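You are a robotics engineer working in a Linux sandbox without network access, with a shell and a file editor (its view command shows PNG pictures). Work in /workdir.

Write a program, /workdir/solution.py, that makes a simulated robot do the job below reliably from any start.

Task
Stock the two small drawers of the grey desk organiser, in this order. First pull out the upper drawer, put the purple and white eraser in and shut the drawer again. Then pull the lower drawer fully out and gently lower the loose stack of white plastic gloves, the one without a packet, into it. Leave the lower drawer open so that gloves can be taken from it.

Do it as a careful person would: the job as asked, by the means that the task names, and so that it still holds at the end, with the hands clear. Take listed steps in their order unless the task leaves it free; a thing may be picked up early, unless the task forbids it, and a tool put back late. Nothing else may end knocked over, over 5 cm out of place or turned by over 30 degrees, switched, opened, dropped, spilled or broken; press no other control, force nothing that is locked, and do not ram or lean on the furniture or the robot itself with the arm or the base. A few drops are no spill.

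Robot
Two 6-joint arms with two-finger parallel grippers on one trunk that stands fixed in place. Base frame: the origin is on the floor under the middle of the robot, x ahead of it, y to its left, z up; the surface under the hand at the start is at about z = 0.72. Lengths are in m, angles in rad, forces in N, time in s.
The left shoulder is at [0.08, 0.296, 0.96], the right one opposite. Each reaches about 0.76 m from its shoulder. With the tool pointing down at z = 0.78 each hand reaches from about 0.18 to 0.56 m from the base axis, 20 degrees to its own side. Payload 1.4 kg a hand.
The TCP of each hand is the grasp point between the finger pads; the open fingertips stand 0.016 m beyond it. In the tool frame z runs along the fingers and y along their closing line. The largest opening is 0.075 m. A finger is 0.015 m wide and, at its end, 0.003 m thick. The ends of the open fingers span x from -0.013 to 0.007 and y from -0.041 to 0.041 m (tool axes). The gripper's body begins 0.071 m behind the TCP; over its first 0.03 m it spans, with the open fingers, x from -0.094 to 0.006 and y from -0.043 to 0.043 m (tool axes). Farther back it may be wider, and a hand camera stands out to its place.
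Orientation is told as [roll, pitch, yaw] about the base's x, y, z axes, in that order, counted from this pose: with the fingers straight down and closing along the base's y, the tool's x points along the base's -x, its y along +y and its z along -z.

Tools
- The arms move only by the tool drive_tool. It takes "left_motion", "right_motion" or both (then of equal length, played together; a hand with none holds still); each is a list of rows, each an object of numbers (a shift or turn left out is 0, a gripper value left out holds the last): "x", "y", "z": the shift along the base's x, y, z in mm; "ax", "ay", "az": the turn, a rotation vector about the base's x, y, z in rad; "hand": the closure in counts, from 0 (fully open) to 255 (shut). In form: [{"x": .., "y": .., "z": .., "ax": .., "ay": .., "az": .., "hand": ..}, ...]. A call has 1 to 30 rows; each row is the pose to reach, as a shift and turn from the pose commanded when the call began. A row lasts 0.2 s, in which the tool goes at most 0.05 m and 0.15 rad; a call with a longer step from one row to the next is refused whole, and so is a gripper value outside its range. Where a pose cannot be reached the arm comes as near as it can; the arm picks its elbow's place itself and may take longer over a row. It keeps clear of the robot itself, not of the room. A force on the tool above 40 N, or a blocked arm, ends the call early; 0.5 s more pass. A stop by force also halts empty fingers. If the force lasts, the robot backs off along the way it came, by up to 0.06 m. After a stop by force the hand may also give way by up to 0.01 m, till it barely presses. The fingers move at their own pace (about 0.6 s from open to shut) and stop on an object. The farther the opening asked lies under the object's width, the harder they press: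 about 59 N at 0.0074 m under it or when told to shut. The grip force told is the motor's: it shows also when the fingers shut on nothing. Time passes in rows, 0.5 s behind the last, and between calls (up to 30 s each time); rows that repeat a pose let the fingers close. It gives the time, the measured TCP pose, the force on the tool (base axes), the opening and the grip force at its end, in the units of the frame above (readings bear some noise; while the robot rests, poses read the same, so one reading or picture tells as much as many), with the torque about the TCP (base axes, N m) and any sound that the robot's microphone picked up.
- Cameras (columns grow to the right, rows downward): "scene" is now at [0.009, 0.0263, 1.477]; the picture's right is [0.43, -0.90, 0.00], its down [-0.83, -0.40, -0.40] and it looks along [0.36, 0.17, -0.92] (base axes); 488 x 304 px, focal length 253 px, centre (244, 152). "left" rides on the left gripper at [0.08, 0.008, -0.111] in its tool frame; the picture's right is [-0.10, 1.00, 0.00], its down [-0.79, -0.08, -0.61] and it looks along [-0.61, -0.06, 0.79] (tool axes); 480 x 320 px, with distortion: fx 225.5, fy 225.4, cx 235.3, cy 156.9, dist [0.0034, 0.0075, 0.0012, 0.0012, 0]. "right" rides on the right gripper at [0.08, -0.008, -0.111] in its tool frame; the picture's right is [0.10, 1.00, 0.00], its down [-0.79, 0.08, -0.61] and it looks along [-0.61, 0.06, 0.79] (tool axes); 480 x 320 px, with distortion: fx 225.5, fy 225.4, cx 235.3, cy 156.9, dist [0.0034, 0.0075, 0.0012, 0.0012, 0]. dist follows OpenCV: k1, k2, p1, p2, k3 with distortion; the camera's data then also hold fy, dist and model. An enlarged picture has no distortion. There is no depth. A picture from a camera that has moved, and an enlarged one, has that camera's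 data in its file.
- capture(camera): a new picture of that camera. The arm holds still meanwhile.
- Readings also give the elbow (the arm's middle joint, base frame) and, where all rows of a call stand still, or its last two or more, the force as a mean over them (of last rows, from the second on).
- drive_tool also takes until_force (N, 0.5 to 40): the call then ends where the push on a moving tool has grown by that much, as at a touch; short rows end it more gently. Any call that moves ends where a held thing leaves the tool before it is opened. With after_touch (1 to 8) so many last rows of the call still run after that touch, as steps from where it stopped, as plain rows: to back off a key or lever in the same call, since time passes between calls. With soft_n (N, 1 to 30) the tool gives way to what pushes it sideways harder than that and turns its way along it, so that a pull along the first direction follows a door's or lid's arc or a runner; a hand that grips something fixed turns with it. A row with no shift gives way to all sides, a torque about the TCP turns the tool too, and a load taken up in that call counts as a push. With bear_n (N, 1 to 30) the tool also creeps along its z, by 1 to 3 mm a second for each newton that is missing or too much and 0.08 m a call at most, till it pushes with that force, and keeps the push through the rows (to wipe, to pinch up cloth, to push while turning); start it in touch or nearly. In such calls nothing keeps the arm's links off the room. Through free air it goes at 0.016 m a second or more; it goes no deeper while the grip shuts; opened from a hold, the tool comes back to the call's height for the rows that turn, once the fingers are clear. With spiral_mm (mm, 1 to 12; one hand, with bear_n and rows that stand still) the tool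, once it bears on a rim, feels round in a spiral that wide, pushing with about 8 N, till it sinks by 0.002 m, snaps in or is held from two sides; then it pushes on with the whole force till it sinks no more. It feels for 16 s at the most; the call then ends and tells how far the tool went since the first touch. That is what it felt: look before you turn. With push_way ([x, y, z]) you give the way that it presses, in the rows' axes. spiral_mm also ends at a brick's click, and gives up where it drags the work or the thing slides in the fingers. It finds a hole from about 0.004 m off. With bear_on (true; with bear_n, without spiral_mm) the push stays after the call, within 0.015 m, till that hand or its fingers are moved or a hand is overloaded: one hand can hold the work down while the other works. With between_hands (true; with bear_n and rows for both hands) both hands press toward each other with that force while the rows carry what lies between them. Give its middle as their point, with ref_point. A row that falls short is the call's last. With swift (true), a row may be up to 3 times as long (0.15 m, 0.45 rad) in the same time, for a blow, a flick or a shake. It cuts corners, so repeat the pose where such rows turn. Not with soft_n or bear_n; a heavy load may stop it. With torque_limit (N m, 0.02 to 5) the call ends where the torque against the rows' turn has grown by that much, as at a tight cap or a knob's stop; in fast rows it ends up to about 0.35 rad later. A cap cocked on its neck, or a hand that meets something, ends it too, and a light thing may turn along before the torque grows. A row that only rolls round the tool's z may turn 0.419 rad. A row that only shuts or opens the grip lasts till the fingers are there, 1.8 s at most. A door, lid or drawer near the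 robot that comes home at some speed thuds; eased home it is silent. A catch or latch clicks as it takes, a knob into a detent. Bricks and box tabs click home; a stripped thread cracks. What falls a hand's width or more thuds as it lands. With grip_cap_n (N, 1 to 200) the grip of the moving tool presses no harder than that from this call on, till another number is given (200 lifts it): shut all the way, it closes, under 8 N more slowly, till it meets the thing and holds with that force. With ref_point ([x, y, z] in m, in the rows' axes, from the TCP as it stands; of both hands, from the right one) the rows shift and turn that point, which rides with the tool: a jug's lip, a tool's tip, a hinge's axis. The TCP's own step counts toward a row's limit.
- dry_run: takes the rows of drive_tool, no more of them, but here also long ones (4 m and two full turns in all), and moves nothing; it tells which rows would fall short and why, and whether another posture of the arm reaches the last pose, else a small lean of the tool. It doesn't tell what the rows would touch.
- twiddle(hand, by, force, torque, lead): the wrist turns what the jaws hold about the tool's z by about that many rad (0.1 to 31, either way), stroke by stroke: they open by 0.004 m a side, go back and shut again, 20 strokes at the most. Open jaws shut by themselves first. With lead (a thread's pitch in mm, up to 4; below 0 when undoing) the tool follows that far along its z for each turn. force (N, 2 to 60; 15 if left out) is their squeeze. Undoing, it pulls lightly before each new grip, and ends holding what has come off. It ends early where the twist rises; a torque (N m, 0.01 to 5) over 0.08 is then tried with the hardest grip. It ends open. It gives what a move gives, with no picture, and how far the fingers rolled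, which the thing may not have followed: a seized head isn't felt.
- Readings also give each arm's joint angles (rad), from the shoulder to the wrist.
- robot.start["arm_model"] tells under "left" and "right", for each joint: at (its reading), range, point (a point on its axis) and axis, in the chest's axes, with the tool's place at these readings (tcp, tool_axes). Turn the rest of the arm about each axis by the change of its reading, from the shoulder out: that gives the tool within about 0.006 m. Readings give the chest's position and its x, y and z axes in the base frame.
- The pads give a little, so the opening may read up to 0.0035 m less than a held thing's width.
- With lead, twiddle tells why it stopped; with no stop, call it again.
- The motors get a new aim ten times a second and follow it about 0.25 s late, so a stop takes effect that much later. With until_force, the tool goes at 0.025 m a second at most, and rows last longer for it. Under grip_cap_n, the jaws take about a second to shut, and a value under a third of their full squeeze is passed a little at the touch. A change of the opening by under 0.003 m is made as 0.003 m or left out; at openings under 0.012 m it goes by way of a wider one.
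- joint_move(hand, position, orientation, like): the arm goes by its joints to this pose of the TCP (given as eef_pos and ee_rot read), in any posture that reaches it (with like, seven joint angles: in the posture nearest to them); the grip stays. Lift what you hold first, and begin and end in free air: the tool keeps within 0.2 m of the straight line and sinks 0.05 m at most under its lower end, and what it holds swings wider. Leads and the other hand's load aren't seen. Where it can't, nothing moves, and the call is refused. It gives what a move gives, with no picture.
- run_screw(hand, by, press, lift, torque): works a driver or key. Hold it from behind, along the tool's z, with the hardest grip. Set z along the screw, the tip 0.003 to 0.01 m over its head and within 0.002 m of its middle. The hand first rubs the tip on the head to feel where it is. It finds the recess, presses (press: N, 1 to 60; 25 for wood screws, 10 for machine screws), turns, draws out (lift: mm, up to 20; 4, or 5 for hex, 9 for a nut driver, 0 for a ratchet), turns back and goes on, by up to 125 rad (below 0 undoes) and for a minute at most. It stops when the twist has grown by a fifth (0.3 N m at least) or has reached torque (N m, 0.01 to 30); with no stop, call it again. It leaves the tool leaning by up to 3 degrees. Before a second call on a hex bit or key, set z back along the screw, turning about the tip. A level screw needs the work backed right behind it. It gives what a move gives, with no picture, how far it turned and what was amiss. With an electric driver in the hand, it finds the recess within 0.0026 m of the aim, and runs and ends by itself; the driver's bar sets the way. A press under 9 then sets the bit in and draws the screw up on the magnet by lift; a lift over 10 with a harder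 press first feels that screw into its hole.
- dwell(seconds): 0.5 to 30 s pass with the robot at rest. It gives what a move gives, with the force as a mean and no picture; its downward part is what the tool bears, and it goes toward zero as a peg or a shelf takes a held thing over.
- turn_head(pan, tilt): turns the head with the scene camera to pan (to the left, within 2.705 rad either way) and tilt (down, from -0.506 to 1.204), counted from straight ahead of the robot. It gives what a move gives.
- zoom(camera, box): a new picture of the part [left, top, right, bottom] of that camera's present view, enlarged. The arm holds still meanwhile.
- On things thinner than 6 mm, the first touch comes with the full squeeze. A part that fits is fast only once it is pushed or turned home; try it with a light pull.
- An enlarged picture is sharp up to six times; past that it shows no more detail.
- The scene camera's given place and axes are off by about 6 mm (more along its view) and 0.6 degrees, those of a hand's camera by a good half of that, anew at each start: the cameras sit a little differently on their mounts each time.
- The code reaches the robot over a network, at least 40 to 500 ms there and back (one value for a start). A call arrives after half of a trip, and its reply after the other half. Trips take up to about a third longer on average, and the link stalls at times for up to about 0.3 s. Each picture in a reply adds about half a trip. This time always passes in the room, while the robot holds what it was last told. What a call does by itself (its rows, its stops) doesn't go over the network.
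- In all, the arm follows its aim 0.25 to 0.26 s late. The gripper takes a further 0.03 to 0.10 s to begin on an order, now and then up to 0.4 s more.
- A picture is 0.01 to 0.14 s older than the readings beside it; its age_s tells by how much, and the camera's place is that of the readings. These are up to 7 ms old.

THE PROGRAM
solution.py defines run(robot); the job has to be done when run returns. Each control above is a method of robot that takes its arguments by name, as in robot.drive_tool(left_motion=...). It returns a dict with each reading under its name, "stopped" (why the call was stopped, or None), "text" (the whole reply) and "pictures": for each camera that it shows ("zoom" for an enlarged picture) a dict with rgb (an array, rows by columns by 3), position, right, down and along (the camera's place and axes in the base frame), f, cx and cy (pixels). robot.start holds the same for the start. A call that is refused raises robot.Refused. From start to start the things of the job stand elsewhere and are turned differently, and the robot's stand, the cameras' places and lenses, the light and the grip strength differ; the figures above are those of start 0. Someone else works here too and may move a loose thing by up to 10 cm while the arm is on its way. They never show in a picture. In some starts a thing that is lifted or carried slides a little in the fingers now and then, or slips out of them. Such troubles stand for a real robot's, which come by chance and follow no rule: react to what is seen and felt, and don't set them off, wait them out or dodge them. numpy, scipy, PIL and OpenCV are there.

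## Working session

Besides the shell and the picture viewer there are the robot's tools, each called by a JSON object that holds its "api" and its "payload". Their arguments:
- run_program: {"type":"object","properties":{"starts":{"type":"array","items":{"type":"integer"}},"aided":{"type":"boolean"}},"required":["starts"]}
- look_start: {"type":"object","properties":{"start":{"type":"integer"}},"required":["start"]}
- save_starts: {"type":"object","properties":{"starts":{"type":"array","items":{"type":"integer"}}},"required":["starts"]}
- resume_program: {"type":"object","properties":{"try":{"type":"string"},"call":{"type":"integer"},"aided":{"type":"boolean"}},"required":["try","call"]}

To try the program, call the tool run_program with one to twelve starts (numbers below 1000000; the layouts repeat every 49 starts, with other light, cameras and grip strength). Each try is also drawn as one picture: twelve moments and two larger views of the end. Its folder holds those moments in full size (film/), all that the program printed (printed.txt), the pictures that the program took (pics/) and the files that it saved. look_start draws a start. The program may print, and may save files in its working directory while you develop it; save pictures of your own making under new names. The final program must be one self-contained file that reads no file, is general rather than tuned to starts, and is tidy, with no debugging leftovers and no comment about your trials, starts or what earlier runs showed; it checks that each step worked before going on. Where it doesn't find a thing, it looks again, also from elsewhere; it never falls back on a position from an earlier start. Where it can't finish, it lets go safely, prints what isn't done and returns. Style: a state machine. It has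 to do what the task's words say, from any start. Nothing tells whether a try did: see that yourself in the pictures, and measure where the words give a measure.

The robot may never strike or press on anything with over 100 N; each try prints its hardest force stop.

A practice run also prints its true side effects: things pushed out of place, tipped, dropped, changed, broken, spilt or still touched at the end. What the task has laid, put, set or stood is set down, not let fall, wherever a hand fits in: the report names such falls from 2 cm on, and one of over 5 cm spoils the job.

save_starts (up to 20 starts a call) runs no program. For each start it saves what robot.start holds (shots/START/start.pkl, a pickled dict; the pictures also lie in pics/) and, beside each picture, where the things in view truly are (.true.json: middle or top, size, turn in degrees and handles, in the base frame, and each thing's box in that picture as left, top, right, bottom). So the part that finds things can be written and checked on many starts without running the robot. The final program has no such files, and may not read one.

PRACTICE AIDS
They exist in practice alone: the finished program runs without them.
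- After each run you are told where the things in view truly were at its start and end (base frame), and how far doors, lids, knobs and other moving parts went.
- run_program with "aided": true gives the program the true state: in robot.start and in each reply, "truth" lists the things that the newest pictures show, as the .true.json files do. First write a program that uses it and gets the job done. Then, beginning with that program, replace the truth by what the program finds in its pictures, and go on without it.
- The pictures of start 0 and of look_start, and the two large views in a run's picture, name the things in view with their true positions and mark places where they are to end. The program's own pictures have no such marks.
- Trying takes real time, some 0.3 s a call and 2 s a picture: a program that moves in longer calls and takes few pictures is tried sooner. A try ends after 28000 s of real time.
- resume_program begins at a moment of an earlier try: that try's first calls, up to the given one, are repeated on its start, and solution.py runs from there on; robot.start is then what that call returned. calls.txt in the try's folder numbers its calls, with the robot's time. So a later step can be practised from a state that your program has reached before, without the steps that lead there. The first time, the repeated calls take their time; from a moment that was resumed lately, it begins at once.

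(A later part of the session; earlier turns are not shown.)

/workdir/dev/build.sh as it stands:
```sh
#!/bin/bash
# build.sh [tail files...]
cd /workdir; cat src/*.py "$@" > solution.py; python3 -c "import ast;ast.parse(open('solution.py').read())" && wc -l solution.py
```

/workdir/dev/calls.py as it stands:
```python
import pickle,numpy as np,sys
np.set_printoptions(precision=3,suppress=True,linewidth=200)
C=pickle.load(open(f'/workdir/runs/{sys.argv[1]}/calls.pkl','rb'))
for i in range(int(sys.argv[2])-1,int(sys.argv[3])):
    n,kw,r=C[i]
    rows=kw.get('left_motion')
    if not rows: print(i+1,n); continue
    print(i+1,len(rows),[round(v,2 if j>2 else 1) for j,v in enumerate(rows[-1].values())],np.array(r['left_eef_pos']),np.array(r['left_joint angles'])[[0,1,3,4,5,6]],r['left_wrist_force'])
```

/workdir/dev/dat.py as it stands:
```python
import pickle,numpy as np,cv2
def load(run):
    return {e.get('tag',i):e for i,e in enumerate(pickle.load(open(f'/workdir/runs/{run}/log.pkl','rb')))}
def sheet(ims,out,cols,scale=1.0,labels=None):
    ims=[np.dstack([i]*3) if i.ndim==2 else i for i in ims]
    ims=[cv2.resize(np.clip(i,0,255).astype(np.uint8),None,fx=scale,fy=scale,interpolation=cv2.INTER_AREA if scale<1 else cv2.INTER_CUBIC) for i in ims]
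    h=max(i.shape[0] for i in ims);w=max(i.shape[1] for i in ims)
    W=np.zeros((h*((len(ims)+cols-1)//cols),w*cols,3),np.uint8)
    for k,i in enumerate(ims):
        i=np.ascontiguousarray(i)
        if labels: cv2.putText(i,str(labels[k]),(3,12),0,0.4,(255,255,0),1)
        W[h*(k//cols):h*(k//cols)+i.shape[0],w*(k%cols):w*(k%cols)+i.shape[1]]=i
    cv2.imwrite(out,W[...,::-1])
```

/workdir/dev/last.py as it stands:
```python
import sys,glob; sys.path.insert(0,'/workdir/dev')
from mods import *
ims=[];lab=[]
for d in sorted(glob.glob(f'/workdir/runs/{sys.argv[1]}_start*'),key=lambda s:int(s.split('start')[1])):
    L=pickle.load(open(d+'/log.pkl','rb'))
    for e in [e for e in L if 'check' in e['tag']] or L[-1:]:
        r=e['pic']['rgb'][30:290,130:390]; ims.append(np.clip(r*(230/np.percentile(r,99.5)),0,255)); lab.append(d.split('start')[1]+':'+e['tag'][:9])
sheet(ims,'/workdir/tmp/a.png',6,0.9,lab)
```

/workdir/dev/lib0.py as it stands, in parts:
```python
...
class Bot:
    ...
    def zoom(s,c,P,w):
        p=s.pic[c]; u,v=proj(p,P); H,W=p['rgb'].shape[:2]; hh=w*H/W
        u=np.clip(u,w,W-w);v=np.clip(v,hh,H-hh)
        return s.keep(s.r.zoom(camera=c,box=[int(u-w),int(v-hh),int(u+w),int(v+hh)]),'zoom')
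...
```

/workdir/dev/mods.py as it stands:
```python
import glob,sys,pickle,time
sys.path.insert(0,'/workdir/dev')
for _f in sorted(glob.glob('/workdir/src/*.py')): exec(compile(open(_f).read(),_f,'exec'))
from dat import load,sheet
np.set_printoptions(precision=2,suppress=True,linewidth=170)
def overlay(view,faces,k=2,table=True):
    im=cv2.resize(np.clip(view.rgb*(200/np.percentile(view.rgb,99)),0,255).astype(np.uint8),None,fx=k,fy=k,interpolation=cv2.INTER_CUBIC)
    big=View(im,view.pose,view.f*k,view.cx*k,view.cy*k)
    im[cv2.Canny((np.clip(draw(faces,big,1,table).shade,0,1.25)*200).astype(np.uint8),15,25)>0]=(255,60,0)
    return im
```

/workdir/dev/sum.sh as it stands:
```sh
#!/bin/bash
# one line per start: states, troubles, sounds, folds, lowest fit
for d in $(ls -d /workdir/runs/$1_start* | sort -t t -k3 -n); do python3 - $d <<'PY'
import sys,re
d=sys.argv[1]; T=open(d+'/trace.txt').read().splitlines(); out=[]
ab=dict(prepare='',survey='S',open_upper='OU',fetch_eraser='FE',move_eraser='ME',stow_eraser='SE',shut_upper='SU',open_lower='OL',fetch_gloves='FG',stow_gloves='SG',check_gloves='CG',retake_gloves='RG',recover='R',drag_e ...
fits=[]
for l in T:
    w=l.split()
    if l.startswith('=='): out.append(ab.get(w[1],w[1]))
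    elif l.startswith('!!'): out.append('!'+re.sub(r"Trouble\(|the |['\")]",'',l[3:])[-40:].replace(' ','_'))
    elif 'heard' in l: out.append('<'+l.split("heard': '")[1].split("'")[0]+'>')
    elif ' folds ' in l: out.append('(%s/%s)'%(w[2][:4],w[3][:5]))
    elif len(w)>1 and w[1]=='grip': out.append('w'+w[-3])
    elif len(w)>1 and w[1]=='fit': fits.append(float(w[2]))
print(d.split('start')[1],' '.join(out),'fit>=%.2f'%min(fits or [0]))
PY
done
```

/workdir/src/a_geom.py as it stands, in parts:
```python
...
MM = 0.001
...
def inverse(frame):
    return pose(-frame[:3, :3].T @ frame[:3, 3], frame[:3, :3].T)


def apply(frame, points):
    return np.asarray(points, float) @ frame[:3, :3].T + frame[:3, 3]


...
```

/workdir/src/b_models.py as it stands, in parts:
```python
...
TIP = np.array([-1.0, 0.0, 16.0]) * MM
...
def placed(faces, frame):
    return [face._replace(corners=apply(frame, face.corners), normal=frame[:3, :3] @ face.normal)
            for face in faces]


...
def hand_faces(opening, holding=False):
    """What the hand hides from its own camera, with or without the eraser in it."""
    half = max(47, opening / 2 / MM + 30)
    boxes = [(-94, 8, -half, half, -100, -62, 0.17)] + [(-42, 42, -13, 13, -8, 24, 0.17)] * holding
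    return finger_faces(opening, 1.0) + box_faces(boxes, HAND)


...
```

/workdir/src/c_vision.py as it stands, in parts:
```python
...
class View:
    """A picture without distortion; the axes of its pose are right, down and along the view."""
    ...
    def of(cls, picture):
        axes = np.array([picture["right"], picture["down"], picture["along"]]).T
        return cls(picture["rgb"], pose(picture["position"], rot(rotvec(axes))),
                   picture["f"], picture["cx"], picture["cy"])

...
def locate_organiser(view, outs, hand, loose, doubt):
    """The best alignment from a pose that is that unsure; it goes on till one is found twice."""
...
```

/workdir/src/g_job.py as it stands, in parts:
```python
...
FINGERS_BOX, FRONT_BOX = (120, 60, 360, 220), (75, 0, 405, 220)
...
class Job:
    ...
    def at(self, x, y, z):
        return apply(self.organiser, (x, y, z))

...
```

View /workdir/tmp/a.png

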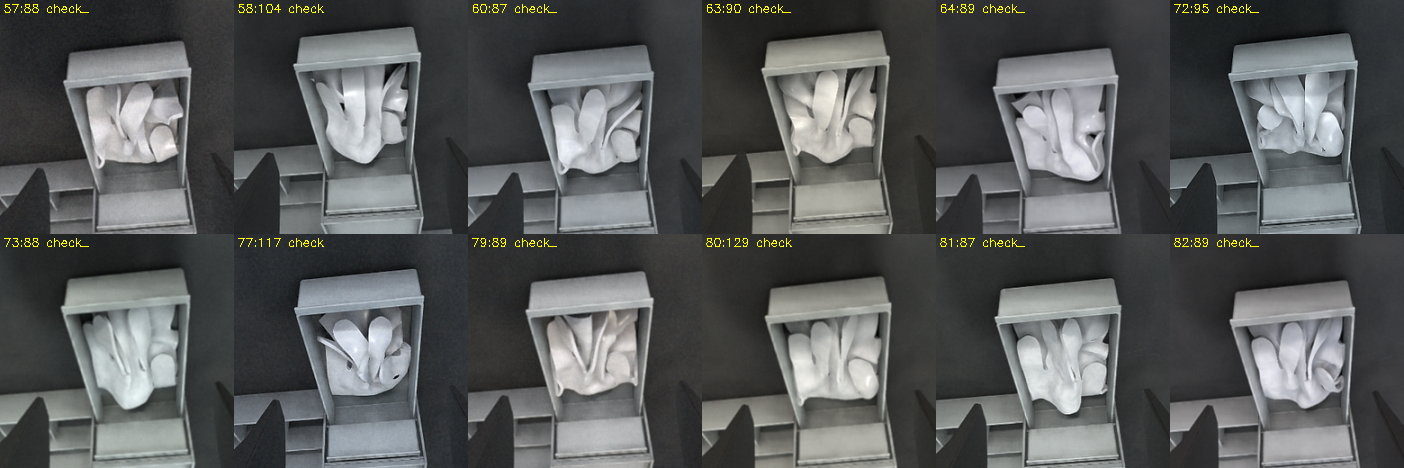

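{"api": "run_program", "payload": {"starts": [77,80,85,86,87,88,89,90,91,92,94,95]}}

```text
start 77: the program ran to its end; ended at 277 s after 110 calls; force stops 0; side effects: none; picture: runs/023_start77/film.png
truly, at the start (base frame, m): upper organiser drawer middle [0.745, 0.138, 0.789], slid to 0.0 (shut 0.0, open 0.145); eraser middle [0.473, 0.118, 0.726], turned 72.0 degrees; lower organiser drawer middle [0.745, 0.138, 0.739], slid to 0.0 (shut 0.0, open 0.145); loose stack of plastic gloves middle [0.503, -0.071, 0.723], its own corners [[0.436, -0.128, 0.722], [0.568, -0.131, 0.723], [0.559, 0.009, 0.723], [0.428, -0.011, 0.722]], 100% lying open
truly, at the end (base frame, m): upper organiser drawer middle [0.744, 0.14, 0.789], slid to 0.0 (shut 0.0, open 0.145); eraser middle [0.717, 0.14, 0.786], turned 178.0 degrees; lower organiser drawer middle [0.599, 0.143, 0.739], slid to 0.145 (shut 0.0, open 0.145); loose stack of plastic gloves middle [0.591, 0.143, 0.743], its own corners [[0.533, 0.135, 0.731], [0.63, 0.098, 0.742], [0.64, 0.186, 0.731], [0.526, 0.189, 0.731]], 75% lying open; lower drawer top [0.6, 0.143, 0.728], turned -91.0 degrees
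truly, parts that move: upper organiser drawer slides from 0 (shut) to 145 (open) mm: 0 at the start, 0 to 139.9 on the way, 0 at the end; lower organiser drawer slides from 0 (shut) to 145 (open) mm: 0 at the start, 0 to 145 on the way, 145 at the end
Done: the eraser is in the shut upper drawer and the gloves are in the open lower one.

start 80: the program ran to its end; ended at 232 s after 97 calls; force stops 0; side effects: none; picture: runs/023_start80/film.png
truly, at the start (base frame, m): upper organiser drawer middle [0.745, 0.238, 0.789], slid to 0.0 (shut 0.0, open 0.145); eraser middle [0.402, 0.445, 0.726], turned -69.0 degrees; lower organiser drawer middle [0.745, 0.238, 0.739], slid to 0.0 (shut 0.0, open 0.145); loose stack of plastic gloves middle [0.503, 0.029, 0.723], its own corners [[0.436, -0.028, 0.722], [0.569, -0.03, 0.723], [0.559, 0.109, 0.723], [0.428, 0.089, 0.722]], 100% lying open; pen middle [0.688, -0.365, 0.725], turned -84.0 degrees; pen middle [0.718, -0.36, 0.725], turned -94.0 degrees; marker pen middle [0.753, -0.37, 0.729], turned -87.0 degrees; glue stick middle [0.8, -0.322, 0.768], turned -70.0 degrees
truly, at the end (base frame, m): upper organiser drawer middle [0.743, 0.241, 0.789], slid to 0.0 (shut 0.0, open 0.145); eraser middle [0.713, 0.238, 0.786], turned 179.0 degrees; lower organiser drawer middle [0.598, 0.246, 0.739], slid to 0.1446 (shut 0.0, open 0.145); loose stack of plastic gloves middle [0.593, 0.245, 0.741], its own corners [[0.534, 0.204, 0.731], [0.65, 0.2, 0.736], [0.638, 0.269, 0.731], [0.533, 0.293, 0.731]], 81% lying open; lower drawer top [0.599, 0.246, 0.728], turned -92.0 degrees
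truly, parts that move: upper organiser drawer slides from 0 (shut) to 145 (open) mm: 0 at the start, 0 to 142.6 on the way, 0 at the end; lower organiser drawer slides from 0 (shut) to 145 (open) mm: 0 at the start, 0 to 145 on the way, 144.6 at the end
Done: the eraser is in the shut upper drawer and the gloves are in the open lower one.

start 85: the program ran to its end; ended at 210 s after 88 calls; force stops 0; side effects: none; picture: runs/023_start85/film.png
truly, at the start (base frame, m): upper organiser drawer middle [0.745, 0.188, 0.789], slid to 0.0 (shut 0.0, open 0.145); eraser middle [0.444, 0.258, 0.726], turned -8.0 degrees; upper drawer top [0.746, 0.188, 0.778], turned -90.0 degrees; lower organiser drawer middle [0.745, 0.188, 0.739], slid to 0.0 (shut 0.0, open 0.145); loose stack of plastic gloves middle [0.503, -0.021, 0.723], its own corners [[0.436, -0.078, 0.722], [0.569, -0.08, 0.723], [0.559, 0.059, 0.723], [0.428, 0.039, 0.722]], 100% lying open; pen middle [0.688, -0.415, 0.725], turned -84.0 degrees; pen middle [0.718, -0.41, 0.725], turned -94.0 degrees; marker pen middle [0.753, -0.42, 0.729], turned -87.0 degrees; glue stick middle [0.8, -0.372, 0.768], turned -70.0 degrees
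truly, at the end (base frame, m): upper organiser drawer middle [0.743, 0.189, 0.789], slid to 0.0 (shut 0.0, open 0.145); eraser middle [0.718, 0.189, 0.786], turned 0.0 degrees; lower organiser drawer middle [0.598, 0.191, 0.739], slid to 0.145 (shut 0.0, open 0.145); loose stack of plastic gloves middle [0.591, 0.189, 0.741], its own corners [[0.53, 0.147, 0.732], [0.652, 0.146, 0.735], [0.648, 0.21, 0.734], [0.535, 0.236, 0.731]], 77% lying open; lower drawer top [0.598, 0.191, 0.728], turned -91.0 degrees
truly, parts that move: upper organiser drawer slides from 0 (shut) to 145 (open) mm: 0 at the start, 0 to 140 on the way, 0 at the end; lower organiser drawer slides from 0 (shut) to 145 (open) mm: 0 at the start, 0 to 145 on the way, 145 at the end
Done: the eraser is in the shut upper drawer and the gloves are in the open lower one.

start 86: the program ran to its end; ended at 225 s after 90 calls; force stops 0; side effects: none; picture: runs/023_start86/film.png
truly, at the start (base frame, m): upper organiser drawer middle [0.745, 0.238, 0.789], slid to 0.0 (shut 0.0, open 0.145); eraser middle [0.408, 0.538, 0.726], turned -21.0 degrees; lower organiser drawer middle [0.745, 0.238, 0.739], slid to 0.0 (shut 0.0, open 0.145); loose stack of plastic gloves middle [0.503, 0.029, 0.723], its own corners [[0.436, -0.028, 0.722], [0.569, -0.03, 0.723], [0.559, 0.109, 0.723], [0.428, 0.089, 0.722]], 100% lying open; lower drawer top [0.746, 0.238, 0.728], turned -90.0 degrees; pen middle [0.688, -0.365, 0.725], turned -84.0 degrees; pen middle [0.718, -0.36, 0.725], turned -94.0 degrees; marker pen middle [0.753, -0.37, 0.729], turned -87.0 degrees; glue stick middle [0.8, -0.322, 0.768], turned -70.0 degrees
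truly, at the end (base frame, m): upper organiser drawer middle [0.742, 0.24, 0.789], slid to 0.0 (shut 0.0, open 0.145); eraser middle [0.777, 0.263, 0.786], turned -1.0 degrees; lower organiser drawer middle [0.597, 0.242, 0.739], slid to 0.145 (shut 0.0, open 0.145); loose stack of plastic gloves middle [0.588, 0.24, 0.741], its own corners [[0.532, 0.199, 0.732], [0.65, 0.197, 0.737], [0.634, 0.251, 0.731], [0.526, 0.288, 0.734]], 79% lying open; lower drawer top [0.598, 0.242, 0.728], turned -91.0 degrees
truly, parts that move: upper organiser drawer slides from 0 (shut) to 145 (open) mm: 0 at the start, 0 to 139.3 on the way, 0 at the end; lower organiser drawer slides from 0 (shut) to 145 (open) mm: 0 at the start, 0 to 145 on the way, 145 at the end
Done: the eraser is in the shut upper drawer and the gloves are in the open lower one.

start 87: the program ran to its end; ended at 212 s after 91 calls; force stops 0; side effects: none; picture: runs/023_start87/film.png
truly, at the start (base frame, m): upper organiser drawer middle [0.695, 0.238, 0.789], slid to 0.0 (shut 0.0, open 0.145); eraser middle [0.491, 0.384, 0.726], turned 116.0 degrees; lower organiser drawer middle [0.695, 0.238, 0.739], slid to 0.0 (shut 0.0, open 0.145); loose stack of plastic gloves middle [0.453, 0.029, 0.723], its own corners [[0.386, -0.028, 0.722], [0.519, -0.03, 0.723], [0.509, 0.109, 0.723], [0.378, 0.089, 0.722]], 100% lying open; pen middle [0.638, -0.365, 0.725], turned -84.0 degrees; pen middle [0.668, -0.36, 0.725], turned -94.0 degrees; marker pen middle [0.703, -0.37, 0.729], turned -87.0 degrees; glue stick middle [0.75, -0.322, 0.768], turned -70.0 degrees; antiseptic tube middle [0.8, -0.405, 0.776], turned -120.0 degrees
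truly, at the end (base frame, m): upper organiser drawer middle [0.696, 0.24, 0.789], slid to 0.0 (shut 0.0, open 0.145); eraser middle [0.676, 0.24, 0.786], turned 178.0 degrees; lower organiser drawer middle [0.551, 0.243, 0.739], slid to 0.145 (shut 0.0, open 0.145); loose stack of plastic gloves middle [0.542, 0.243, 0.741], its own corners [[0.499, 0.2, 0.738], [0.592, 0.198, 0.731], [0.593, 0.287, 0.731], [0.48, 0.289, 0.734]], 79% lying open; lower drawer top [0.552, 0.243, 0.728], turned -91.0 degrees
truly, parts that move: upper organiser drawer slides from 0 (shut) to 145 (open) mm: 0 at the start, 0 to 141.1 on the way, 0 at the end; lower organiser drawer slides from 0 (shut) to 145 (open) mm: 0 at the start, 0 to 145 on the way, 145 at the end
Done: the eraser is in the shut upper drawer and the gloves are in the open lower one.

start 88: the program ran to its end; ended at 238 s after 110 calls; force stops 0; side effects: none; picture: runs/023_start88/film.png
truly, at the start (base frame, m): upper organiser drawer middle [0.695, 0.238, 0.789], slid to 0.0 (shut 0.0, open 0.145); eraser middle [0.445, 0.453, 0.726], turned -54.0 degrees; lower organiser drawer middle [0.695, 0.238, 0.739], slid to 0.0 (shut 0.0, open 0.145); loose stack of plastic gloves middle [0.453, 0.029, 0.723], its own corners [[0.386, -0.028, 0.722], [0.519, -0.03, 0.723], [0.509, 0.109, 0.723], [0.378, 0.089, 0.722]], 100% lying open; pen middle [0.638, -0.365, 0.725], turned -84.0 degrees; pen middle [0.668, -0.36, 0.725], turned -94.0 degrees; marker pen middle [0.703, -0.37, 0.729], turned -87.0 degrees; glue stick middle [0.75, -0.322, 0.768], turned -70.0 degrees; antiseptic tube middle [0.8, -0.405, 0.776], turned -120.0 degrees
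truly, at the end (base frame, m): upper organiser drawer middle [0.705, 0.24, 0.789], slid to 0.0 (shut 0.0, open 0.145); eraser middle [0.682, 0.241, 0.786], turned -2.0 degrees; lower organiser drawer middle [0.561, 0.248, 0.739], slid to 0.145 (shut 0.0, open 0.145); loose stack of plastic gloves middle [0.549, 0.247, 0.741], its own corners [[0.476, 0.227, 0.731], [0.575, 0.202, 0.772], [0.6, 0.29, 0.736], [0.489, 0.296, 0.738]], 78% lying open; lower drawer top [0.562, 0.248, 0.728], turned -93.0 degrees; packet of large gloves middle [0.561, 0.642, 0.723], its own corners [[0.447, 0.55, 0.721], [0.563, 0.555, 0.72], [0.563, 0.73, 0.72], [0.449, 0.734, 0.726]], 75% lying open
truly, parts that move: upper organiser drawer slides from 0 (shut) to 145 (open) mm: 0 at the start, 0 to 142.9 on the way, 0 at the end; lower organiser drawer slides from 0 (shut) to 145 (open) mm: 0 at the start, 0 to 145 on the way, 145 at the end
Trouble while pulling out the lower drawer: the fingers missed the lip.
Done: the eraser is in the shut upper drawer and the gloves are in the open lower one.

start 89: the program ran to its end; ended at 226 s after 102 calls; force stops 0; side effects: none; picture: runs/023_start89/film.png
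truly, at the start (base frame, m): upper organiser drawer middle [0.745, 0.138, 0.789], slid to 0.0 (shut 0.0, open 0.145); eraser middle [0.565, 0.383, 0.726], turned 2.0 degrees; lower organiser drawer middle [0.745, 0.138, 0.739], slid to 0.0 (shut 0.0, open 0.145); loose stack of plastic gloves middle [0.503, -0.071, 0.723], its own corners [[0.436, -0.128, 0.722], [0.568, -0.131, 0.723], [0.559, 0.009, 0.723], [0.428, -0.011, 0.722]], 100% lying open
truly, at the end (base frame, m): upper organiser drawer middle [0.748, 0.139, 0.789], slid to 0.0 (shut 0.0, open 0.145); eraser middle [0.723, 0.139, 0.786], turned -2.0 degrees; lower organiser drawer middle [0.603, 0.143, 0.739], slid to 0.145 (shut 0.0, open 0.145); loose stack of plastic gloves middle [0.595, 0.14, 0.745], its own corners [[0.545, 0.128, 0.732], [0.642, 0.095, 0.776], [0.62, 0.187, 0.731], [0.526, 0.188, 0.732]], 75% lying open; lower drawer top [0.604, 0.143, 0.728], turned -92.0 degrees
truly, parts that move: upper organiser drawer slides from 0 (shut) to 145 (open) mm: 0 at the start, 0 to 141.2 on the way, 0 at the end; lower organiser drawer slides from 0 (shut) to 145 (open) mm: 0 at the start, 0 to 145 on the way, 145 at the end
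Trouble while picking up the eraser: the eraser is no longer where it was.
Done: the eraser is in the shut upper drawer and the gloves are in the open lower one.

start 90: the program ran to its end; ended at 223 s after 90 calls; force stops 0; side effects: none; picture: runs/023_start90/film.png
truly, at the start (base frame, m): upper organiser drawer middle [0.695, 0.188, 0.789], slid to 0.0 (shut 0.0, open 0.145); eraser middle [0.242, 0.346, 0.726], turned -110.0 degrees; lower organiser drawer middle [0.695, 0.188, 0.739], slid to 0.0 (shut 0.0, open 0.145); loose stack of plastic gloves middle [0.453, -0.021, 0.723], its own corners [[0.386, -0.078, 0.722], [0.518, -0.081, 0.723], [0.509, 0.059, 0.723], [0.378, 0.039, 0.722]], 100% lying open
truly, at the end (base frame, m): upper organiser drawer middle [0.695, 0.19, 0.789], slid to 0.0 (shut 0.0, open 0.145); eraser middle [0.67, 0.192, 0.786], turned 178.0 degrees; lower organiser drawer middle [0.55, 0.193, 0.739], slid to 0.1446 (shut 0.0, open 0.145); loose stack of plastic gloves middle [0.542, 0.193, 0.74], its own corners [[0.49, 0.15, 0.731], [0.584, 0.148, 0.731], [0.585, 0.237, 0.731], [0.486, 0.239, 0.746]], 78% lying open; lower drawer top [0.551, 0.193, 0.728], turned -91.0 degrees
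truly, parts that move: upper organiser drawer slides from 0 (shut) to 145 (open) mm: 0 at the start, 0 to 140.8 on the way, 0 at the end; lower organiser drawer slides from 0 (shut) to 145 (open) mm: 0 at the start, 0 to 145 on the way, 144.6 at the end
Done: the eraser is in the shut upper drawer and the gloves are in the open lower one.

start 91: the program ran to its end; ended at 232 s after 89 calls; force stops 0; side effects: none; picture: runs/023_start91/film.png
truly, at the start (base frame, m): upper organiser drawer middle [0.695, 0.188, 0.789], slid to 0.0 (shut 0.0, open 0.145); eraser middle [0.407, 0.496, 0.726], turned -23.0 degrees; lower organiser drawer middle [0.695, 0.188, 0.739], slid to 0.0 (shut 0.0, open 0.145); loose stack of plastic gloves middle [0.453, -0.021, 0.723], its own corners [[0.386, -0.078, 0.722], [0.519, -0.08, 0.723], [0.509, 0.059, 0.723], [0.378, 0.039, 0.722]], 100% lying open; pen middle [0.638, -0.415, 0.725], turned -84.0 degrees; pen middle [0.668, -0.41, 0.725], turned -94.0 degrees; marker pen middle [0.703, -0.42, 0.729], turned -87.0 degrees; glue stick middle [0.75, -0.372, 0.768], turned -70.0 degrees; antiseptic tube middle [0.8, -0.455, 0.776], turned -120.0 degrees
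truly, at the end (base frame, m): upper organiser drawer middle [0.693, 0.19, 0.789], slid to 0.0 (shut 0.0, open 0.145); eraser middle [0.669, 0.19, 0.786], turned -1.0 degrees; lower organiser drawer middle [0.548, 0.193, 0.739], slid to 0.145 (shut 0.0, open 0.145); loose stack of plastic gloves middle [0.538, 0.191, 0.74], its own corners [[0.473, 0.15, 0.731], [0.597, 0.147, 0.733], [0.593, 0.214, 0.731], [0.49, 0.238, 0.754]], 79% lying open; lower drawer top [0.549, 0.193, 0.728], turned -91.0 degrees; packet of large gloves middle [0.561, 0.592, 0.723], its own corners [[0.447, 0.5, 0.721], [0.563, 0.505, 0.72], [0.563, 0.68, 0.72], [0.449, 0.684, 0.726]], 75% lying open
truly, parts that move: upper organiser drawer slides from 0 (shut) to 145 (open) mm: 0 at the start, 0 to 140.5 on the way, 0 at the end; lower organiser drawer slides from 0 (shut) to 145 (open) mm: 0 at the start, 0 to 145 on the way, 145 at the end
Done: the eraser is in the shut upper drawer and the gloves are in the open lower one.

start 92: the program ran to its end; ended at 231 s after 88 calls; force stops 0; side effects: none; picture: runs/023_start92/film.png
truly, at the start (base frame, m): upper organiser drawer middle [0.745, 0.238, 0.789], slid to 0.0 (shut 0.0, open 0.145); eraser middle [0.542, 0.474, 0.726], turned 151.0 degrees; lower organiser drawer middle [0.745, 0.238, 0.739], slid to 0.0 (shut 0.0, open 0.145); loose stack of plastic gloves middle [0.503, 0.029, 0.723], its own corners [[0.436, -0.028, 0.722], [0.569, -0.03, 0.723], [0.559, 0.109, 0.723], [0.428, 0.089, 0.722]], 100% lying open; lower drawer top [0.746, 0.238, 0.728], turned -90.0 degrees; pen middle [0.688, -0.365, 0.725], turned -84.0 degrees; pen middle [0.718, -0.36, 0.725], turned -94.0 degrees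; marker pen middle [0.753, -0.37, 0.729], turned -87.0 degrees; glue stick middle [0.8, -0.322, 0.768], turned -70.0 degrees
truly, at the end (base frame, m): upper organiser drawer middle [0.747, 0.239, 0.789], slid to 0.0 (shut 0.0, open 0.145); eraser middle [0.72, 0.238, 0.786], turned 178.0 degrees; lower organiser drawer middle [0.602, 0.242, 0.739], slid to 0.145 (shut 0.0, open 0.145); loose stack of plastic gloves middle [0.592, 0.244, 0.741], its own corners [[0.538, 0.199, 0.734], [0.643, 0.197, 0.731], [0.642, 0.285, 0.732], [0.54, 0.288, 0.755]], 78% lying open; lower drawer top [0.603, 0.242, 0.728], turned -91.0 degrees
truly, parts that move: upper organiser drawer slides from 0 (shut) to 145 (open) mm: 0 at the start, 0 to 139.4 on the way, 0 at the end; lower organiser drawer slides from 0 (shut) to 145 (open) mm: 0 at the start, 0 to 145 on the way, 145 at the end
Done: the eraser is in the shut upper drawer and the gloves are in the open lower one.

start 94: the program ran to its end; ended at 229 s after 92 calls; force stops 0; side effects: none; picture: runs/023_start94/film.png
truly, at the start (base frame, m): upper organiser drawer middle [0.745, 0.238, 0.789], slid to 0.0 (shut 0.0, open 0.145); eraser middle [0.494, 0.301, 0.726], turned -75.0 degrees; lower organiser drawer middle [0.745, 0.238, 0.739], slid to 0.0 (shut 0.0, open 0.145); loose stack of plastic gloves middle [0.503, 0.029, 0.723], its own corners [[0.436, -0.028, 0.722], [0.569, -0.03, 0.723], [0.559, 0.109, 0.723], [0.428, 0.089, 0.722]], 100% lying open; pen middle [0.688, -0.365, 0.725], turned -84.0 degrees; pen middle [0.718, -0.36, 0.725], turned -94.0 degrees; marker pen middle [0.753, -0.37, 0.729], turned -87.0 degrees; glue stick middle [0.8, -0.322, 0.768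], turned -70.0 degrees
truly, at the end (base frame, m): upper organiser drawer middle [0.74, 0.24, 0.789], slid to 0.0 (shut 0.0, open 0.145); eraser middle [0.788, 0.238, 0.786], turned 178.0 degrees; lower organiser drawer middle [0.595, 0.242, 0.739], slid to 0.145 (shut 0.0, open 0.145); loose stack of plastic gloves middle [0.586, 0.241, 0.74], its own corners [[0.538, 0.212, 0.731], [0.647, 0.197, 0.736], [0.624, 0.263, 0.731], [0.52, 0.288, 0.731]], 79% lying open; lower drawer top [0.596, 0.242, 0.728], turned -91.0 degrees
truly, parts that move: upper organiser drawer slides from 0 (shut) to 145 (open) mm: 0 at the start, 0 to 141.6 on the way, 0 at the end; lower organiser drawer slides from 0 (shut) to 145 (open) mm: 0 at the start, 0 to 145 on the way, 145 at the end
Done: the eraser is in the shut upper drawer and the gloves are in the open lower one.

start 95: the program ran to its end; ended at 204 s after 91 calls; force stops 0; side effects: none; picture: runs/023_start95/film.png
truly, at the start (base frame, m): upper organiser drawer middle [0.695, 0.238, 0.789], slid to 0.0 (shut 0.0, open 0.145); eraser middle [0.466, 0.375, 0.726], turned -122.0 degrees; lower organiser drawer middle [0.695, 0.238, 0.739], slid to 0.0 (shut 0.0, open 0.145); loose stack of plastic gloves middle [0.453, 0.029, 0.723], its own corners [[0.386, -0.028, 0.722], [0.519, -0.03, 0.723], [0.509, 0.109, 0.723], [0.378, 0.089, 0.722]], 100% lying open; pen middle [0.638, -0.365, 0.725], turned -84.0 degrees; pen middle [0.668, -0.36, 0.725], turned -94.0 degrees; marker pen middle [0.703, -0.37, 0.729], turned -87.0 degrees; glue stick middle [0.75, -0.322, 0.768], turned -70.0 degrees; antiseptic tube middle [0.8, -0.405, 0.776], turned -120.0 degrees
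truly, at the end (base frame, m): upper organiser drawer middle [0.697, 0.24, 0.789], slid to 0.0 (shut 0.0, open 0.145); eraser middle [0.673, 0.24, 0.786], turned 178.0 degrees; lower organiser drawer middle [0.552, 0.244, 0.739], slid to 0.145 (shut 0.0, open 0.145); loose stack of plastic gloves middle [0.543, 0.245, 0.74], its own corners [[0.497, 0.202, 0.744], [0.593, 0.198, 0.731], [0.577, 0.288, 0.732], [0.482, 0.291, 0.731]], 77% lying open; lower drawer top [0.553, 0.244, 0.728], turned -92.0 degrees
truly, parts that move: upper organiser drawer slides from 0 (shut) to 145 (open) mm: 0 at the start, 0 to 140.4 on the way, 0 at the end; lower organiser drawer slides from 0 (shut) to 145 (open) mm: 0 at the start, 0 to 145 on the way, 145 at the end
Done: the eraser is in the shut upper drawer and the gloves are in the open lower one.
```

```bash
cd /workdir && dev/sum.sh 023; for s in 86 94; do sed -n '/== stow_eraser/,/== open_lower/p' runs/023_start$s/trace.txt | cut -c1-140; done; sed -n '/== shut_upper/,/== fetch_gloves/p' runs/023_start88/trace.txt | grep -v "sheets\|gloves" | cut -c1-140; python3 dev/last.py 023
```

```text
77  S FE w21.3 ME S OU w3.4 FE w21.1 SE SU <thud> OL w3.4 FG w10.6 SG CG (0.30/0.000) fit>=0.47
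80  S OU w3.2 FE FE w21.6 SE SU OL w3.6 FG w9.6 SG CG (0.28/0.000) fit>=0.59
85  S OU w3.3 FE w21.3 SE SU <thud> OL w4.0 FG w9.5 SG CG (0.28/0.000) fit>=0.57
86  S OU w3.1 FE w21.3 SE SU <thud> OL w3.9 FG w9.4 SG CG (0.28/0.001) fit>=0.56
87  S OU w3.1 FE w21.4 SE SU <thud> OL w4.1 FG w9.4 SG CG (0.32/0.000) fit>=0.59
88  S OU w3.2 FE w21.2 SE SU OL w0.0 !fingers_missed_lip R S OL w3.2 FG w12.4 SG CG (0.27/0.000) fit>=0.59
89  S OU w3.0 FE !eraser_is_no_longer_where_it_was R S FE w21.3 SE SU OL w3.9 FG w7.5 SG CG (0.32/0.000) fit>=0.53
90  S OU w3.1 FE w21.8 SE SU <thud> OL w3.9 FG w9.5 SG CG (0.27/0.000) fit>=0.57
91  S OU w3.1 FE w21.2 SE SU <thud> OL w3.4 FG w10.1 SG CG (0.22/0.000) fit>=0.58
92  S OU w3.1 FE w21.1 SE SU OL w3.4 FG w9.2 SG CG (0.26/0.000) fit>=0.60
94  S OU w3.0 FE w21.5 SE SU OL w3.7 FG w7.5 SG CG (0.20/0.000) fit>=0.58
95  S OU w3.1 FE w21.4 SE SU OL w4.2 FG w9.6 SG CG (0.26/0.000) fit>=0.59
== stow_eraser call 32 t 69.1
35 fit 0.58 corr [ 0. -5. -3.] 0.6° tip [-77.8  -3.3 129.2] outs [139.6   0. ] 3.5s
38 release [-76.1   0.2  62.7] -> [-75.8   0.7  62.5] w 33.3 tilt 21
40 erasers [([-79, -1, 59], 179, 22, 'mis 0.4')]
== shut_upper call 40 t 89.5
44 fit 0.60 corr [-1.  4.  1.] 0.5° tip [-188.2    1.7   86.5] outs [139.6   0. ] 1.4s
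46 fit 0.64 corr [ 0. -2. -0.] 0.2° tip [-164.4   -1.9   84.1] outs [139.   0.] 1.3s
50 fit 0.62 corr [-0. -1. -0.] 0.5° tip [-19.9  -1.2  76.3] outs [15.9  0. ] 1.5s
  call 51 drive_tool None {'heard': 'thud'}
53 fit 0.73 corr [-1.  2. -0.] 0.5° tip [-28.5   4.9  84.4] outs [-0.2  0. ] 0.6s
== open_lower call 53 t 127.2
== stow_eraser call 35 t 79.4
38 fit 0.59 corr [ 2.  1. -2.] 1.2° tip [-77.4   0.6 132. ] outs [141.6   0. ] 1.3s
41 release [-75.1   0.2  73. ] -> [-75.3   0.1  72.9] w 33.3 tilt 16
43 erasers [([-73, 1, 59], 180, 22, 'mis 0.4'), ([-45, -1, 0], 180, 22, 'mis 2.7')]
== shut_upper call 43 t 97.9
46 fit 0.64 corr [-0.  0.  0.] 0.6° tip [-192.6   -3.    83.2] outs [143.   0.] 1.2s
48 fit 0.61 corr [-0. -1.  1.] 0.4° tip [-170.1   -2.7   81.2] outs [142.6   0. ] 1.4s
52 fit 0.58 corr [ 0.  0. -0.] 0.5° tip [-18.3  -0.4  76.7] outs [13.6  0. ] 1.5s
55 fit 0.76 corr [-1.  2. -1.] 0.5° tip [-28.8   3.8  87.9] outs [-0.  0.] 0.6s
== open_lower call 55 t 133.5
== shut_upper call 40 t 77.8
44 fit 0.64 corr [-1.  2.  1.] 0.5° tip [-192.2   -0.7   86.8] outs [142.2   0. ] 1.4s
46 fit 0.66 corr [-0. -1.  0.] 0.2° tip [-168.4   -2.6   83.1] outs [142.2   0. ] 1.4s
52 fit 0.72 corr [-1. -0. -0.] 0.6° tip [-20.8   0.8  76.4] outs [15.8  0. ] 0.6s
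56 fit 0.75 corr [-4.  1. -1.] 0.9° tip [-28.    0.3  95. ] outs [0.1 0. ] 0.6s
== open_lower call 56 t 114.4
59 fit 0.66 corr [-0.  0.  0.] 0.6° tip [-50.1  -2.8  53.4] outs [0.1 0. ] 1.4s
61 fit 0.62 corr [-0. -2.  0.] 0.2° tip [-26.2  -4.2  52.4] outs [0.1 0. ] 1.3s
66 grip [-7.5  0.7 48.1] -> [-3.4  0.9 52.5] w 0.0 tilt 58
!! Trouble('the fingers missed the lip')
== recover call 66 t 133.7
68 release [-3.4  0.9 52.5] -> [-4.1  0.9 51.7] w 15.0 tilt 58
== survey call 69 t 137.5
== open_lower call 74 t 149.0
77 fit 0.59 corr [-10.  -3.   1.] 2.4° tip [-58.9  -7.2  54.5] outs [0.1 0. ] 1.3s
79 fit 0.66 corr [-1. -2. -0.] 0.3° tip [-27.2  -2.9  50.4] outs [0.1 0. ] 1.3s
82 grip [-5.8  0.2 46.7] -> [-3.7  0.3 49.5] w 3.2 tilt 60
83 fit 0.68 corr [-1.  0. -0.] 0.4° tip [-4.5 -0.6 50. ] outs [0.1 0. ] 1.3s
85 fit 0.64 corr [ 1.  1. -1.] 0.6° tip [-81.6  -1.6  49.7] outs [ 0.1 76.9] 1.3s
87 fit 0.67 corr [ 9. -0.  0.] 0.6° tip [-147.9   -1.5   50.2] outs [  0.1 142.6] 1.3s
88 release [-148.    -1.5   50.2] -> [-148.3   -0.2   49.5] w 15.0 tilt 60
90 fit 0.66 corr [-0. -0. -1.] 0.2° tip [-177.8   -1.6   62.8] outs [  0.1 143.2] 1.3s
94 fit 0.63 corr [-4.  0. -2.] 1.2° tip [-192.6   -0.6  169.4] outs [  3.3 145.9] 1.2s
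```

```bash
cd /workdir && cp tmp/a.png tmp/b.png && cat > dev/pp.py <<'E'
from mods import *
ims=[];lab=[]
for a in sys.argv[1:]:
    d,ns=a.split(':'); L=pickle.load(open(f'/workdir/runs/{d}/log.pkl','rb'))
    for e in L:
        if e['tag'].split()[0] in ns.split(','):
            r=e['pic']['rgb']; ims.append(np.clip(r*(230/np.percentile(r,99.5)),0,255)); lab.append(d[-2:]+':'+e['tag'][:9])
sheet(ims,'/workdir/tmp/a.png',4,0.7,lab)
E
cd dev; python3 pp.py 023_start86:40,44,46,50 023_start94:43,46,48,52
```

```text
(no output)
```

View /workdir/tmp/a.png

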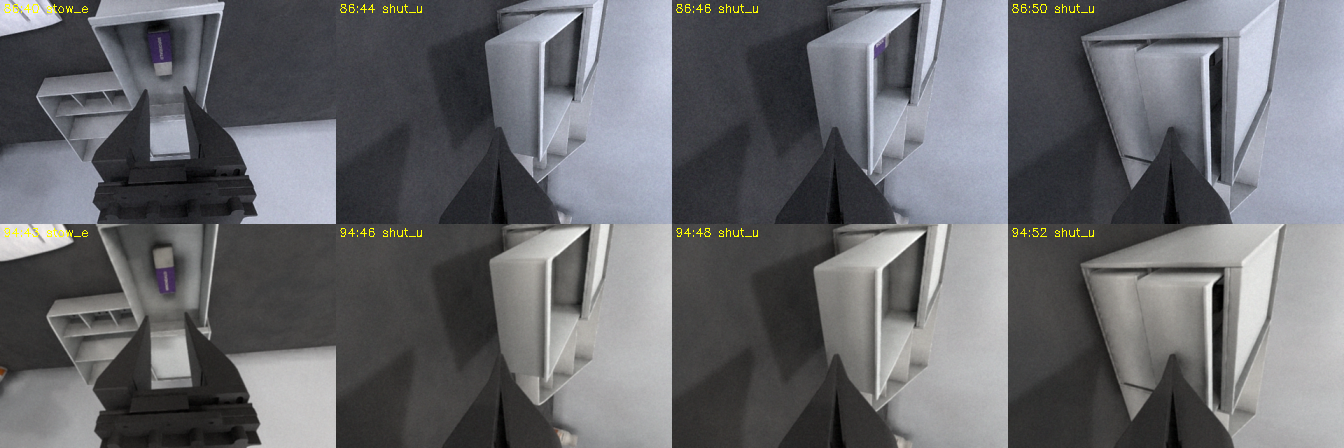

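View /workdir/tmp/b.png

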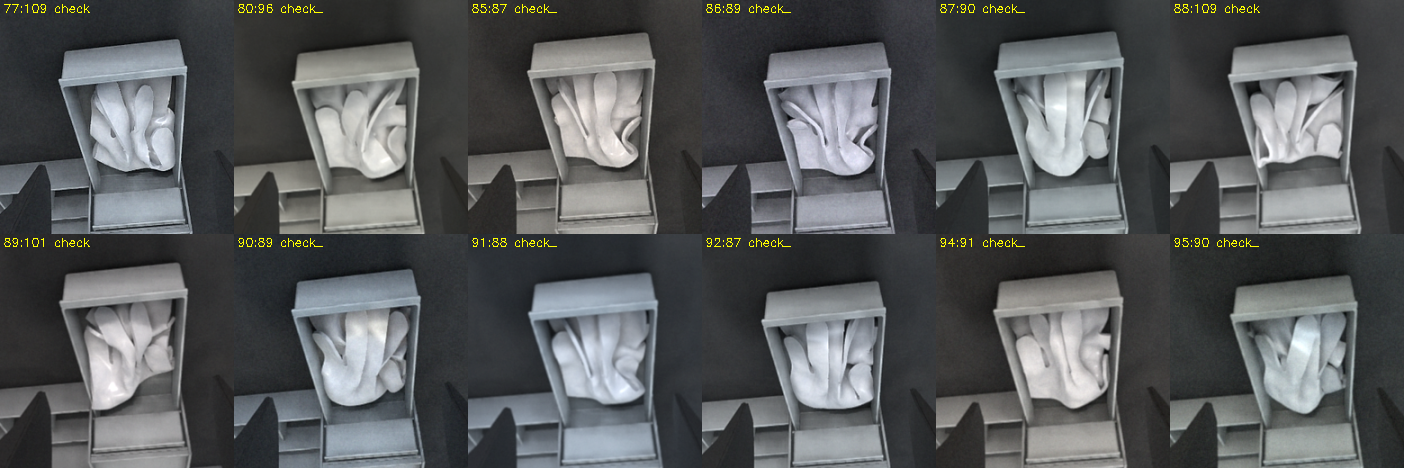

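```bash
cd /workdir && python3 dev/calls.py 023_start88 57 68; python3 dev/calls.py 023_start88 78 82; cd dev;  python3 pp.py 023_start88:59,61,77,79
```

```text
57 5 [3.0, -0.9, 59.4, -0.0, -0.01, -0.0] [0.575 0.236 0.884] [ 0.295  0.518  2.077 -0.44   1.852 -1.457] [1.4, -0.4, -2.9]
58 16 [-24.7, -1.5, -111.6, -0.05, -0.05, -0.01] [0.551 0.234 0.783] [ 0.309  0.829  2.213 -0.944  1.843 -1.424] [-2.0, 0.1, 3.1]
59 zoom
60 6 [22.1, 3.4, -5.0, 0.01, 0.02, 0.0] [0.575 0.234 0.782] [ 0.29   0.869  2.108 -0.888  1.824 -1.436] [-3.7, 0.9, 2.6]
61 zoom
62 7 [11.5, 3.7, -3.7, 0.0, 0.01, -0.0] [0.586 0.237 0.778] [ 0.276  0.897  2.053 -0.852  1.817 -1.442] [-3.8, -0.7, 2.3]
63 4 [3.6, -1.9, 10.1, -0.0, -0.01, -0.0] [0.585 0.238 0.775] [ 0.274  0.895  2.049 -0.827  1.812 -1.445] [-1.5, 1.4, -2.5]
64 5 [1.1, -1.1, 4.7, 0.0, 0.01, -0.0] [0.586 0.238 0.779] [ 0.274  0.881  2.042 -0.798  1.81  -1.447] [-0.3, -0.2, -2.4]
65 6 [7.3, 2.0, -8.9, 0.01, 0.03, -0.01] [0.594 0.237 0.779] [ 0.267  0.883  2.    -0.738  1.799 -1.454] [-4.1, 0.0, 2.1]
66 2 [0.0, 0.0, 0.0, 0.0, 0.0, 0.0] [0.598 0.238 0.783] [ 0.265  0.883  1.991 -0.745  1.799 -1.454] [-2.1, -0.1, 1.2]
67 dwell
68 2 [0.0, 0.0, 0.0, 0.0, 0.0, 0.0] [0.597 0.238 0.782] [ 0.265  0.883  1.991 -0.74   1.799 -1.454] [-2.0, 0.8, 0.8]
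78 8 [30.8, 6.9, -6.8, 0.01, 0.0, -0.03] [0.585 0.24  0.779] [ 0.258  0.892  2.082 -0.894  1.773 -1.471] [-2.5, -0.4, 3.0]
79 zoom
80 7 [14.0, 1.3, -0.7, -0.0, 0.0, -0.0] [0.599 0.24  0.78 ] [ 0.246  0.908  2.018 -0.843  1.754 -1.477] [-5.4, -0.5, 4.3]
81 5 [9.7, -0.4, 0.1, -0.0, 0.0, -0.01] [0.607 0.241 0.777] [ 0.239  0.927  1.977 -0.813  1.744 -1.482] [-3.0, 0.5, 1.9]
82 2 [0.0, 0.0, 0.0, 0.0, 0.0, 0.0] [0.608 0.241 0.779] [ 0.237  0.927  1.976 -0.824  1.74  -1.487] [-2.5, 0.3, 0.5]
```

```bash
cd /workdir && python3 dev/calls.py 023_start88 69 77; sed -n 58,72p runs/023_start88/calls.txt | cut -c1-200
```

```text
69 5 [-23.7, -1.1, 18.6, -0.01, -0.01, 0.0] [0.573 0.239 0.79 ] [ 0.276  0.806  2.108 -0.766  1.805 -1.449] [2.7, 0.4, -2.8]
70 30 [-258.4, 246.4, 186.0, -0.89, 0.25, 1.51] [0.315 0.483 0.983] [-0.501 -0.065  1.904  0.888  1.716 -0.325] [-2.3, -1.2, -2.0]
71 16 [-103.9, 94.2, 38.1, -0.28, 0.0, 0.71] [0.212 0.577 1.023] [-1.049  0.159  1.47   1.309  1.58  -0.105] [-1.0, -2.1, -1.7]
72 turn_head
73 capture
74 zoom
75 30 [234.1, -234.1, -97.4, 0.81, -0.05, -1.62] [0.446 0.345 0.927] [ 0.112  0.037  2.241  0.138  1.918 -0.84 ] [-2.7, 1.0, 0.6]
76 19 [108.0, -109.8, -142.5, 0.34, -0.21, -0.61] [0.552 0.235 0.783] [ 0.302  0.826  2.213 -0.939  1.827 -1.431] [-0.8, 1.3, 2.6]
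77 zoom
58 120.7 s drive_tool
59 120.7 s zoom
60 123.9 s drive_tool
61 123.9 s zoom
62 127.3 s drive_tool
63 128.7 s drive_tool
64 130.2 s drive_tool
65 132.1 s drive_tool
66 133.7 s drive_tool
67 134.8 s dwell
68 135.9 s drive_tool
69 137.5 s drive_tool
70 144.2 s drive_tool
71 147.9 s drive_tool
72 149.0 s turn_head
```

View /workdir/tmp/a.png

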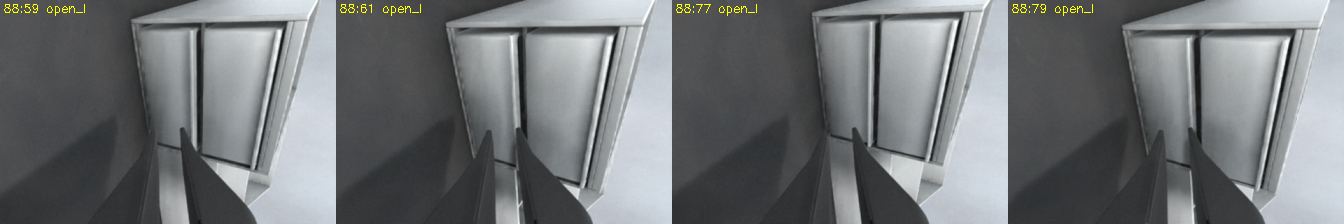

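```bash
cd /workdir && cat > dev/replay.py <<'E'

def run(robot):
    import pickle
    np.set_printoptions(precision=1, suppress=True, linewidth=200)
    d='/workdir/runs/023_start88/'
    C=pickle.load(open(d+'calls.pkl','rb')); L=pickle.load(open(d+'log.pkl','rb')); S=pickle.load(open(d+'start.pkl','rb'))
    e=[e for e in L if e['tag'].split()[0]=='61'][0]; eye=e['eye']; cam=e['fit']['camera']; outs=e['fit']['outs']
    read0=View.of(e['pic']).pose; ims=[]
    for i in range(61,69):
        n,kw,r0=C[i]; r=getattr(robot,n)(**kw)
        v=View.of(robot.zoom(camera='left',box=list(FRONT_BOX))['pictures']['zoom'])
        guess=cam@inverse(read0)@v.pose
        f=locate_organiser(v.at(guess),outs,placed(hand_faces(r['left_width']),inverse(eye)),[],.004)
        print(i+1,'%.2f'%f.score,'read',apply(guess@inverse(eye),TIP)/MM,'seen',apply(f.camera@inverse(eye),TIP)/MM,'w',r['left_width'],r['left_eef_pos'],r0['left_eef_pos'])
E
dev/build.sh dev/replay.py
```

```text
1633 solution.py
```

{"api": "resume_program", "payload": {"try": "023_start88", "call": 61}}

```text
start 88: the program ran to its end; ended at 145 s after 16 calls; force stops 0; side effects: none; picture: runs/024_start88/film.png
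truly, at the start (base frame, m): upper organiser drawer middle [0.695, 0.238, 0.789], slid to 0.0 (shut 0.0, open 0.145); eraser middle [0.445, 0.453, 0.726], turned -54.0 degrees; lower organiser drawer middle [0.695, 0.238, 0.739], slid to 0.0 (shut 0.0, open 0.145); loose stack of plastic gloves middle [0.453, 0.029, 0.723], its own corners [[0.386, -0.028, 0.722], [0.519, -0.03, 0.723], [0.509, 0.109, 0.723], [0.378, 0.089, 0.722]], 100% lying open; pen middle [0.638, -0.365, 0.725], turned -84.0 degrees; pen middle [0.668, -0.36, 0.725], turned -94.0 degrees; marker pen middle [0.703, -0.37, 0.729], turned -87.0 degrees; glue stick middle [0.75, -0.322, 0.768], turned -70.0 degrees; antiseptic tube middle [0.8, -0.405, 0.776], turned -120.0 degrees
truly, at the end (base frame, m): upper organiser drawer middle [0.707, 0.239, 0.789], slid to -0.0 (shut 0.0, open 0.145); eraser middle [0.684, 0.241, 0.786], turned -2.0 degrees; lower organiser drawer middle [0.707, 0.239, 0.739], slid to 0.0003 (shut 0.0, open 0.145); loose stack of plastic gloves middle [0.453, 0.029, 0.723], its own corners [[0.386, -0.028, 0.722], [0.519, -0.03, 0.723], [0.509, 0.109, 0.723], [0.378, 0.089, 0.722]], 100% lying open; desk organiser middle [0.708, 0.151, 0.776], turned -92.0 degrees; packet of large gloves middle [0.561, 0.642, 0.723], its own corners [[0.447, 0.55, 0.721], [0.563, 0.555, 0.72], [0.563, 0.73, 0.72], [0.449, 0.734, 0.726]], 75% lying open
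truly, parts that move: upper organiser drawer slides from 0 (shut) to 145 (open) mm: 0 at the start, 0 to 142.9 on the way, -0 at the end; lower organiser drawer slides from 0 (shut) to 145 (open) mm: 0 at the start, 0 to 0.3 on the way, 0.3 at the end
62 0.63 read [-15.7  -0.7  48.2] seen [-15.7  -0.6  48.3] w 0.0148 [0.5853, 0.2377, 0.778] [0.5862, 0.2373, 0.7779]
63 0.67 read [-14.9  -1.6  46.9] seen [-15.3  -1.1  46.2] w 0.0148 [0.5862, 0.2371, 0.7767] [0.5853, 0.2376, 0.7748]
64 0.65 read [-14.4  -1.7  49.7] seen [-14.6  -1.2  48.9] w 0.0148 [0.5868, 0.2369, 0.7799] [0.5864, 0.2376, 0.7787]
65 0.67 read [-7.1 -0.7 49.3] seen [-8.1 -0.4 48.8] w 0.0148 [0.5941, 0.2379, 0.7793] [0.5939, 0.2375, 0.7789]
66 0.73 read [-1.2 -1.3 55. ] seen [-6.5 -2.5 55.1] w 0.0 [0.5998, 0.2373, 0.7851] [0.5978, 0.2376, 0.7831]
67 0.73 read [-1.2 -1.2 55. ] seen [-6.5 -2.4 55. ] w 0.0 [0.5998, 0.2374, 0.785] [0.5978, 0.2376, 0.7831]
68 0.68 read [-1.8 -1.2 53.4] seen [-8.1 -2.5 53.5] w 0.015 [0.5994, 0.2374, 0.7839] [0.5972, 0.2376, 0.7824]
69 0.73 read [-27.8   0.3  59.6] seen [-34.6   0.5  58.7] w 0.015 [0.5732, 0.2389, 0.7898] [0.5732, 0.2389, 0.7897]
```

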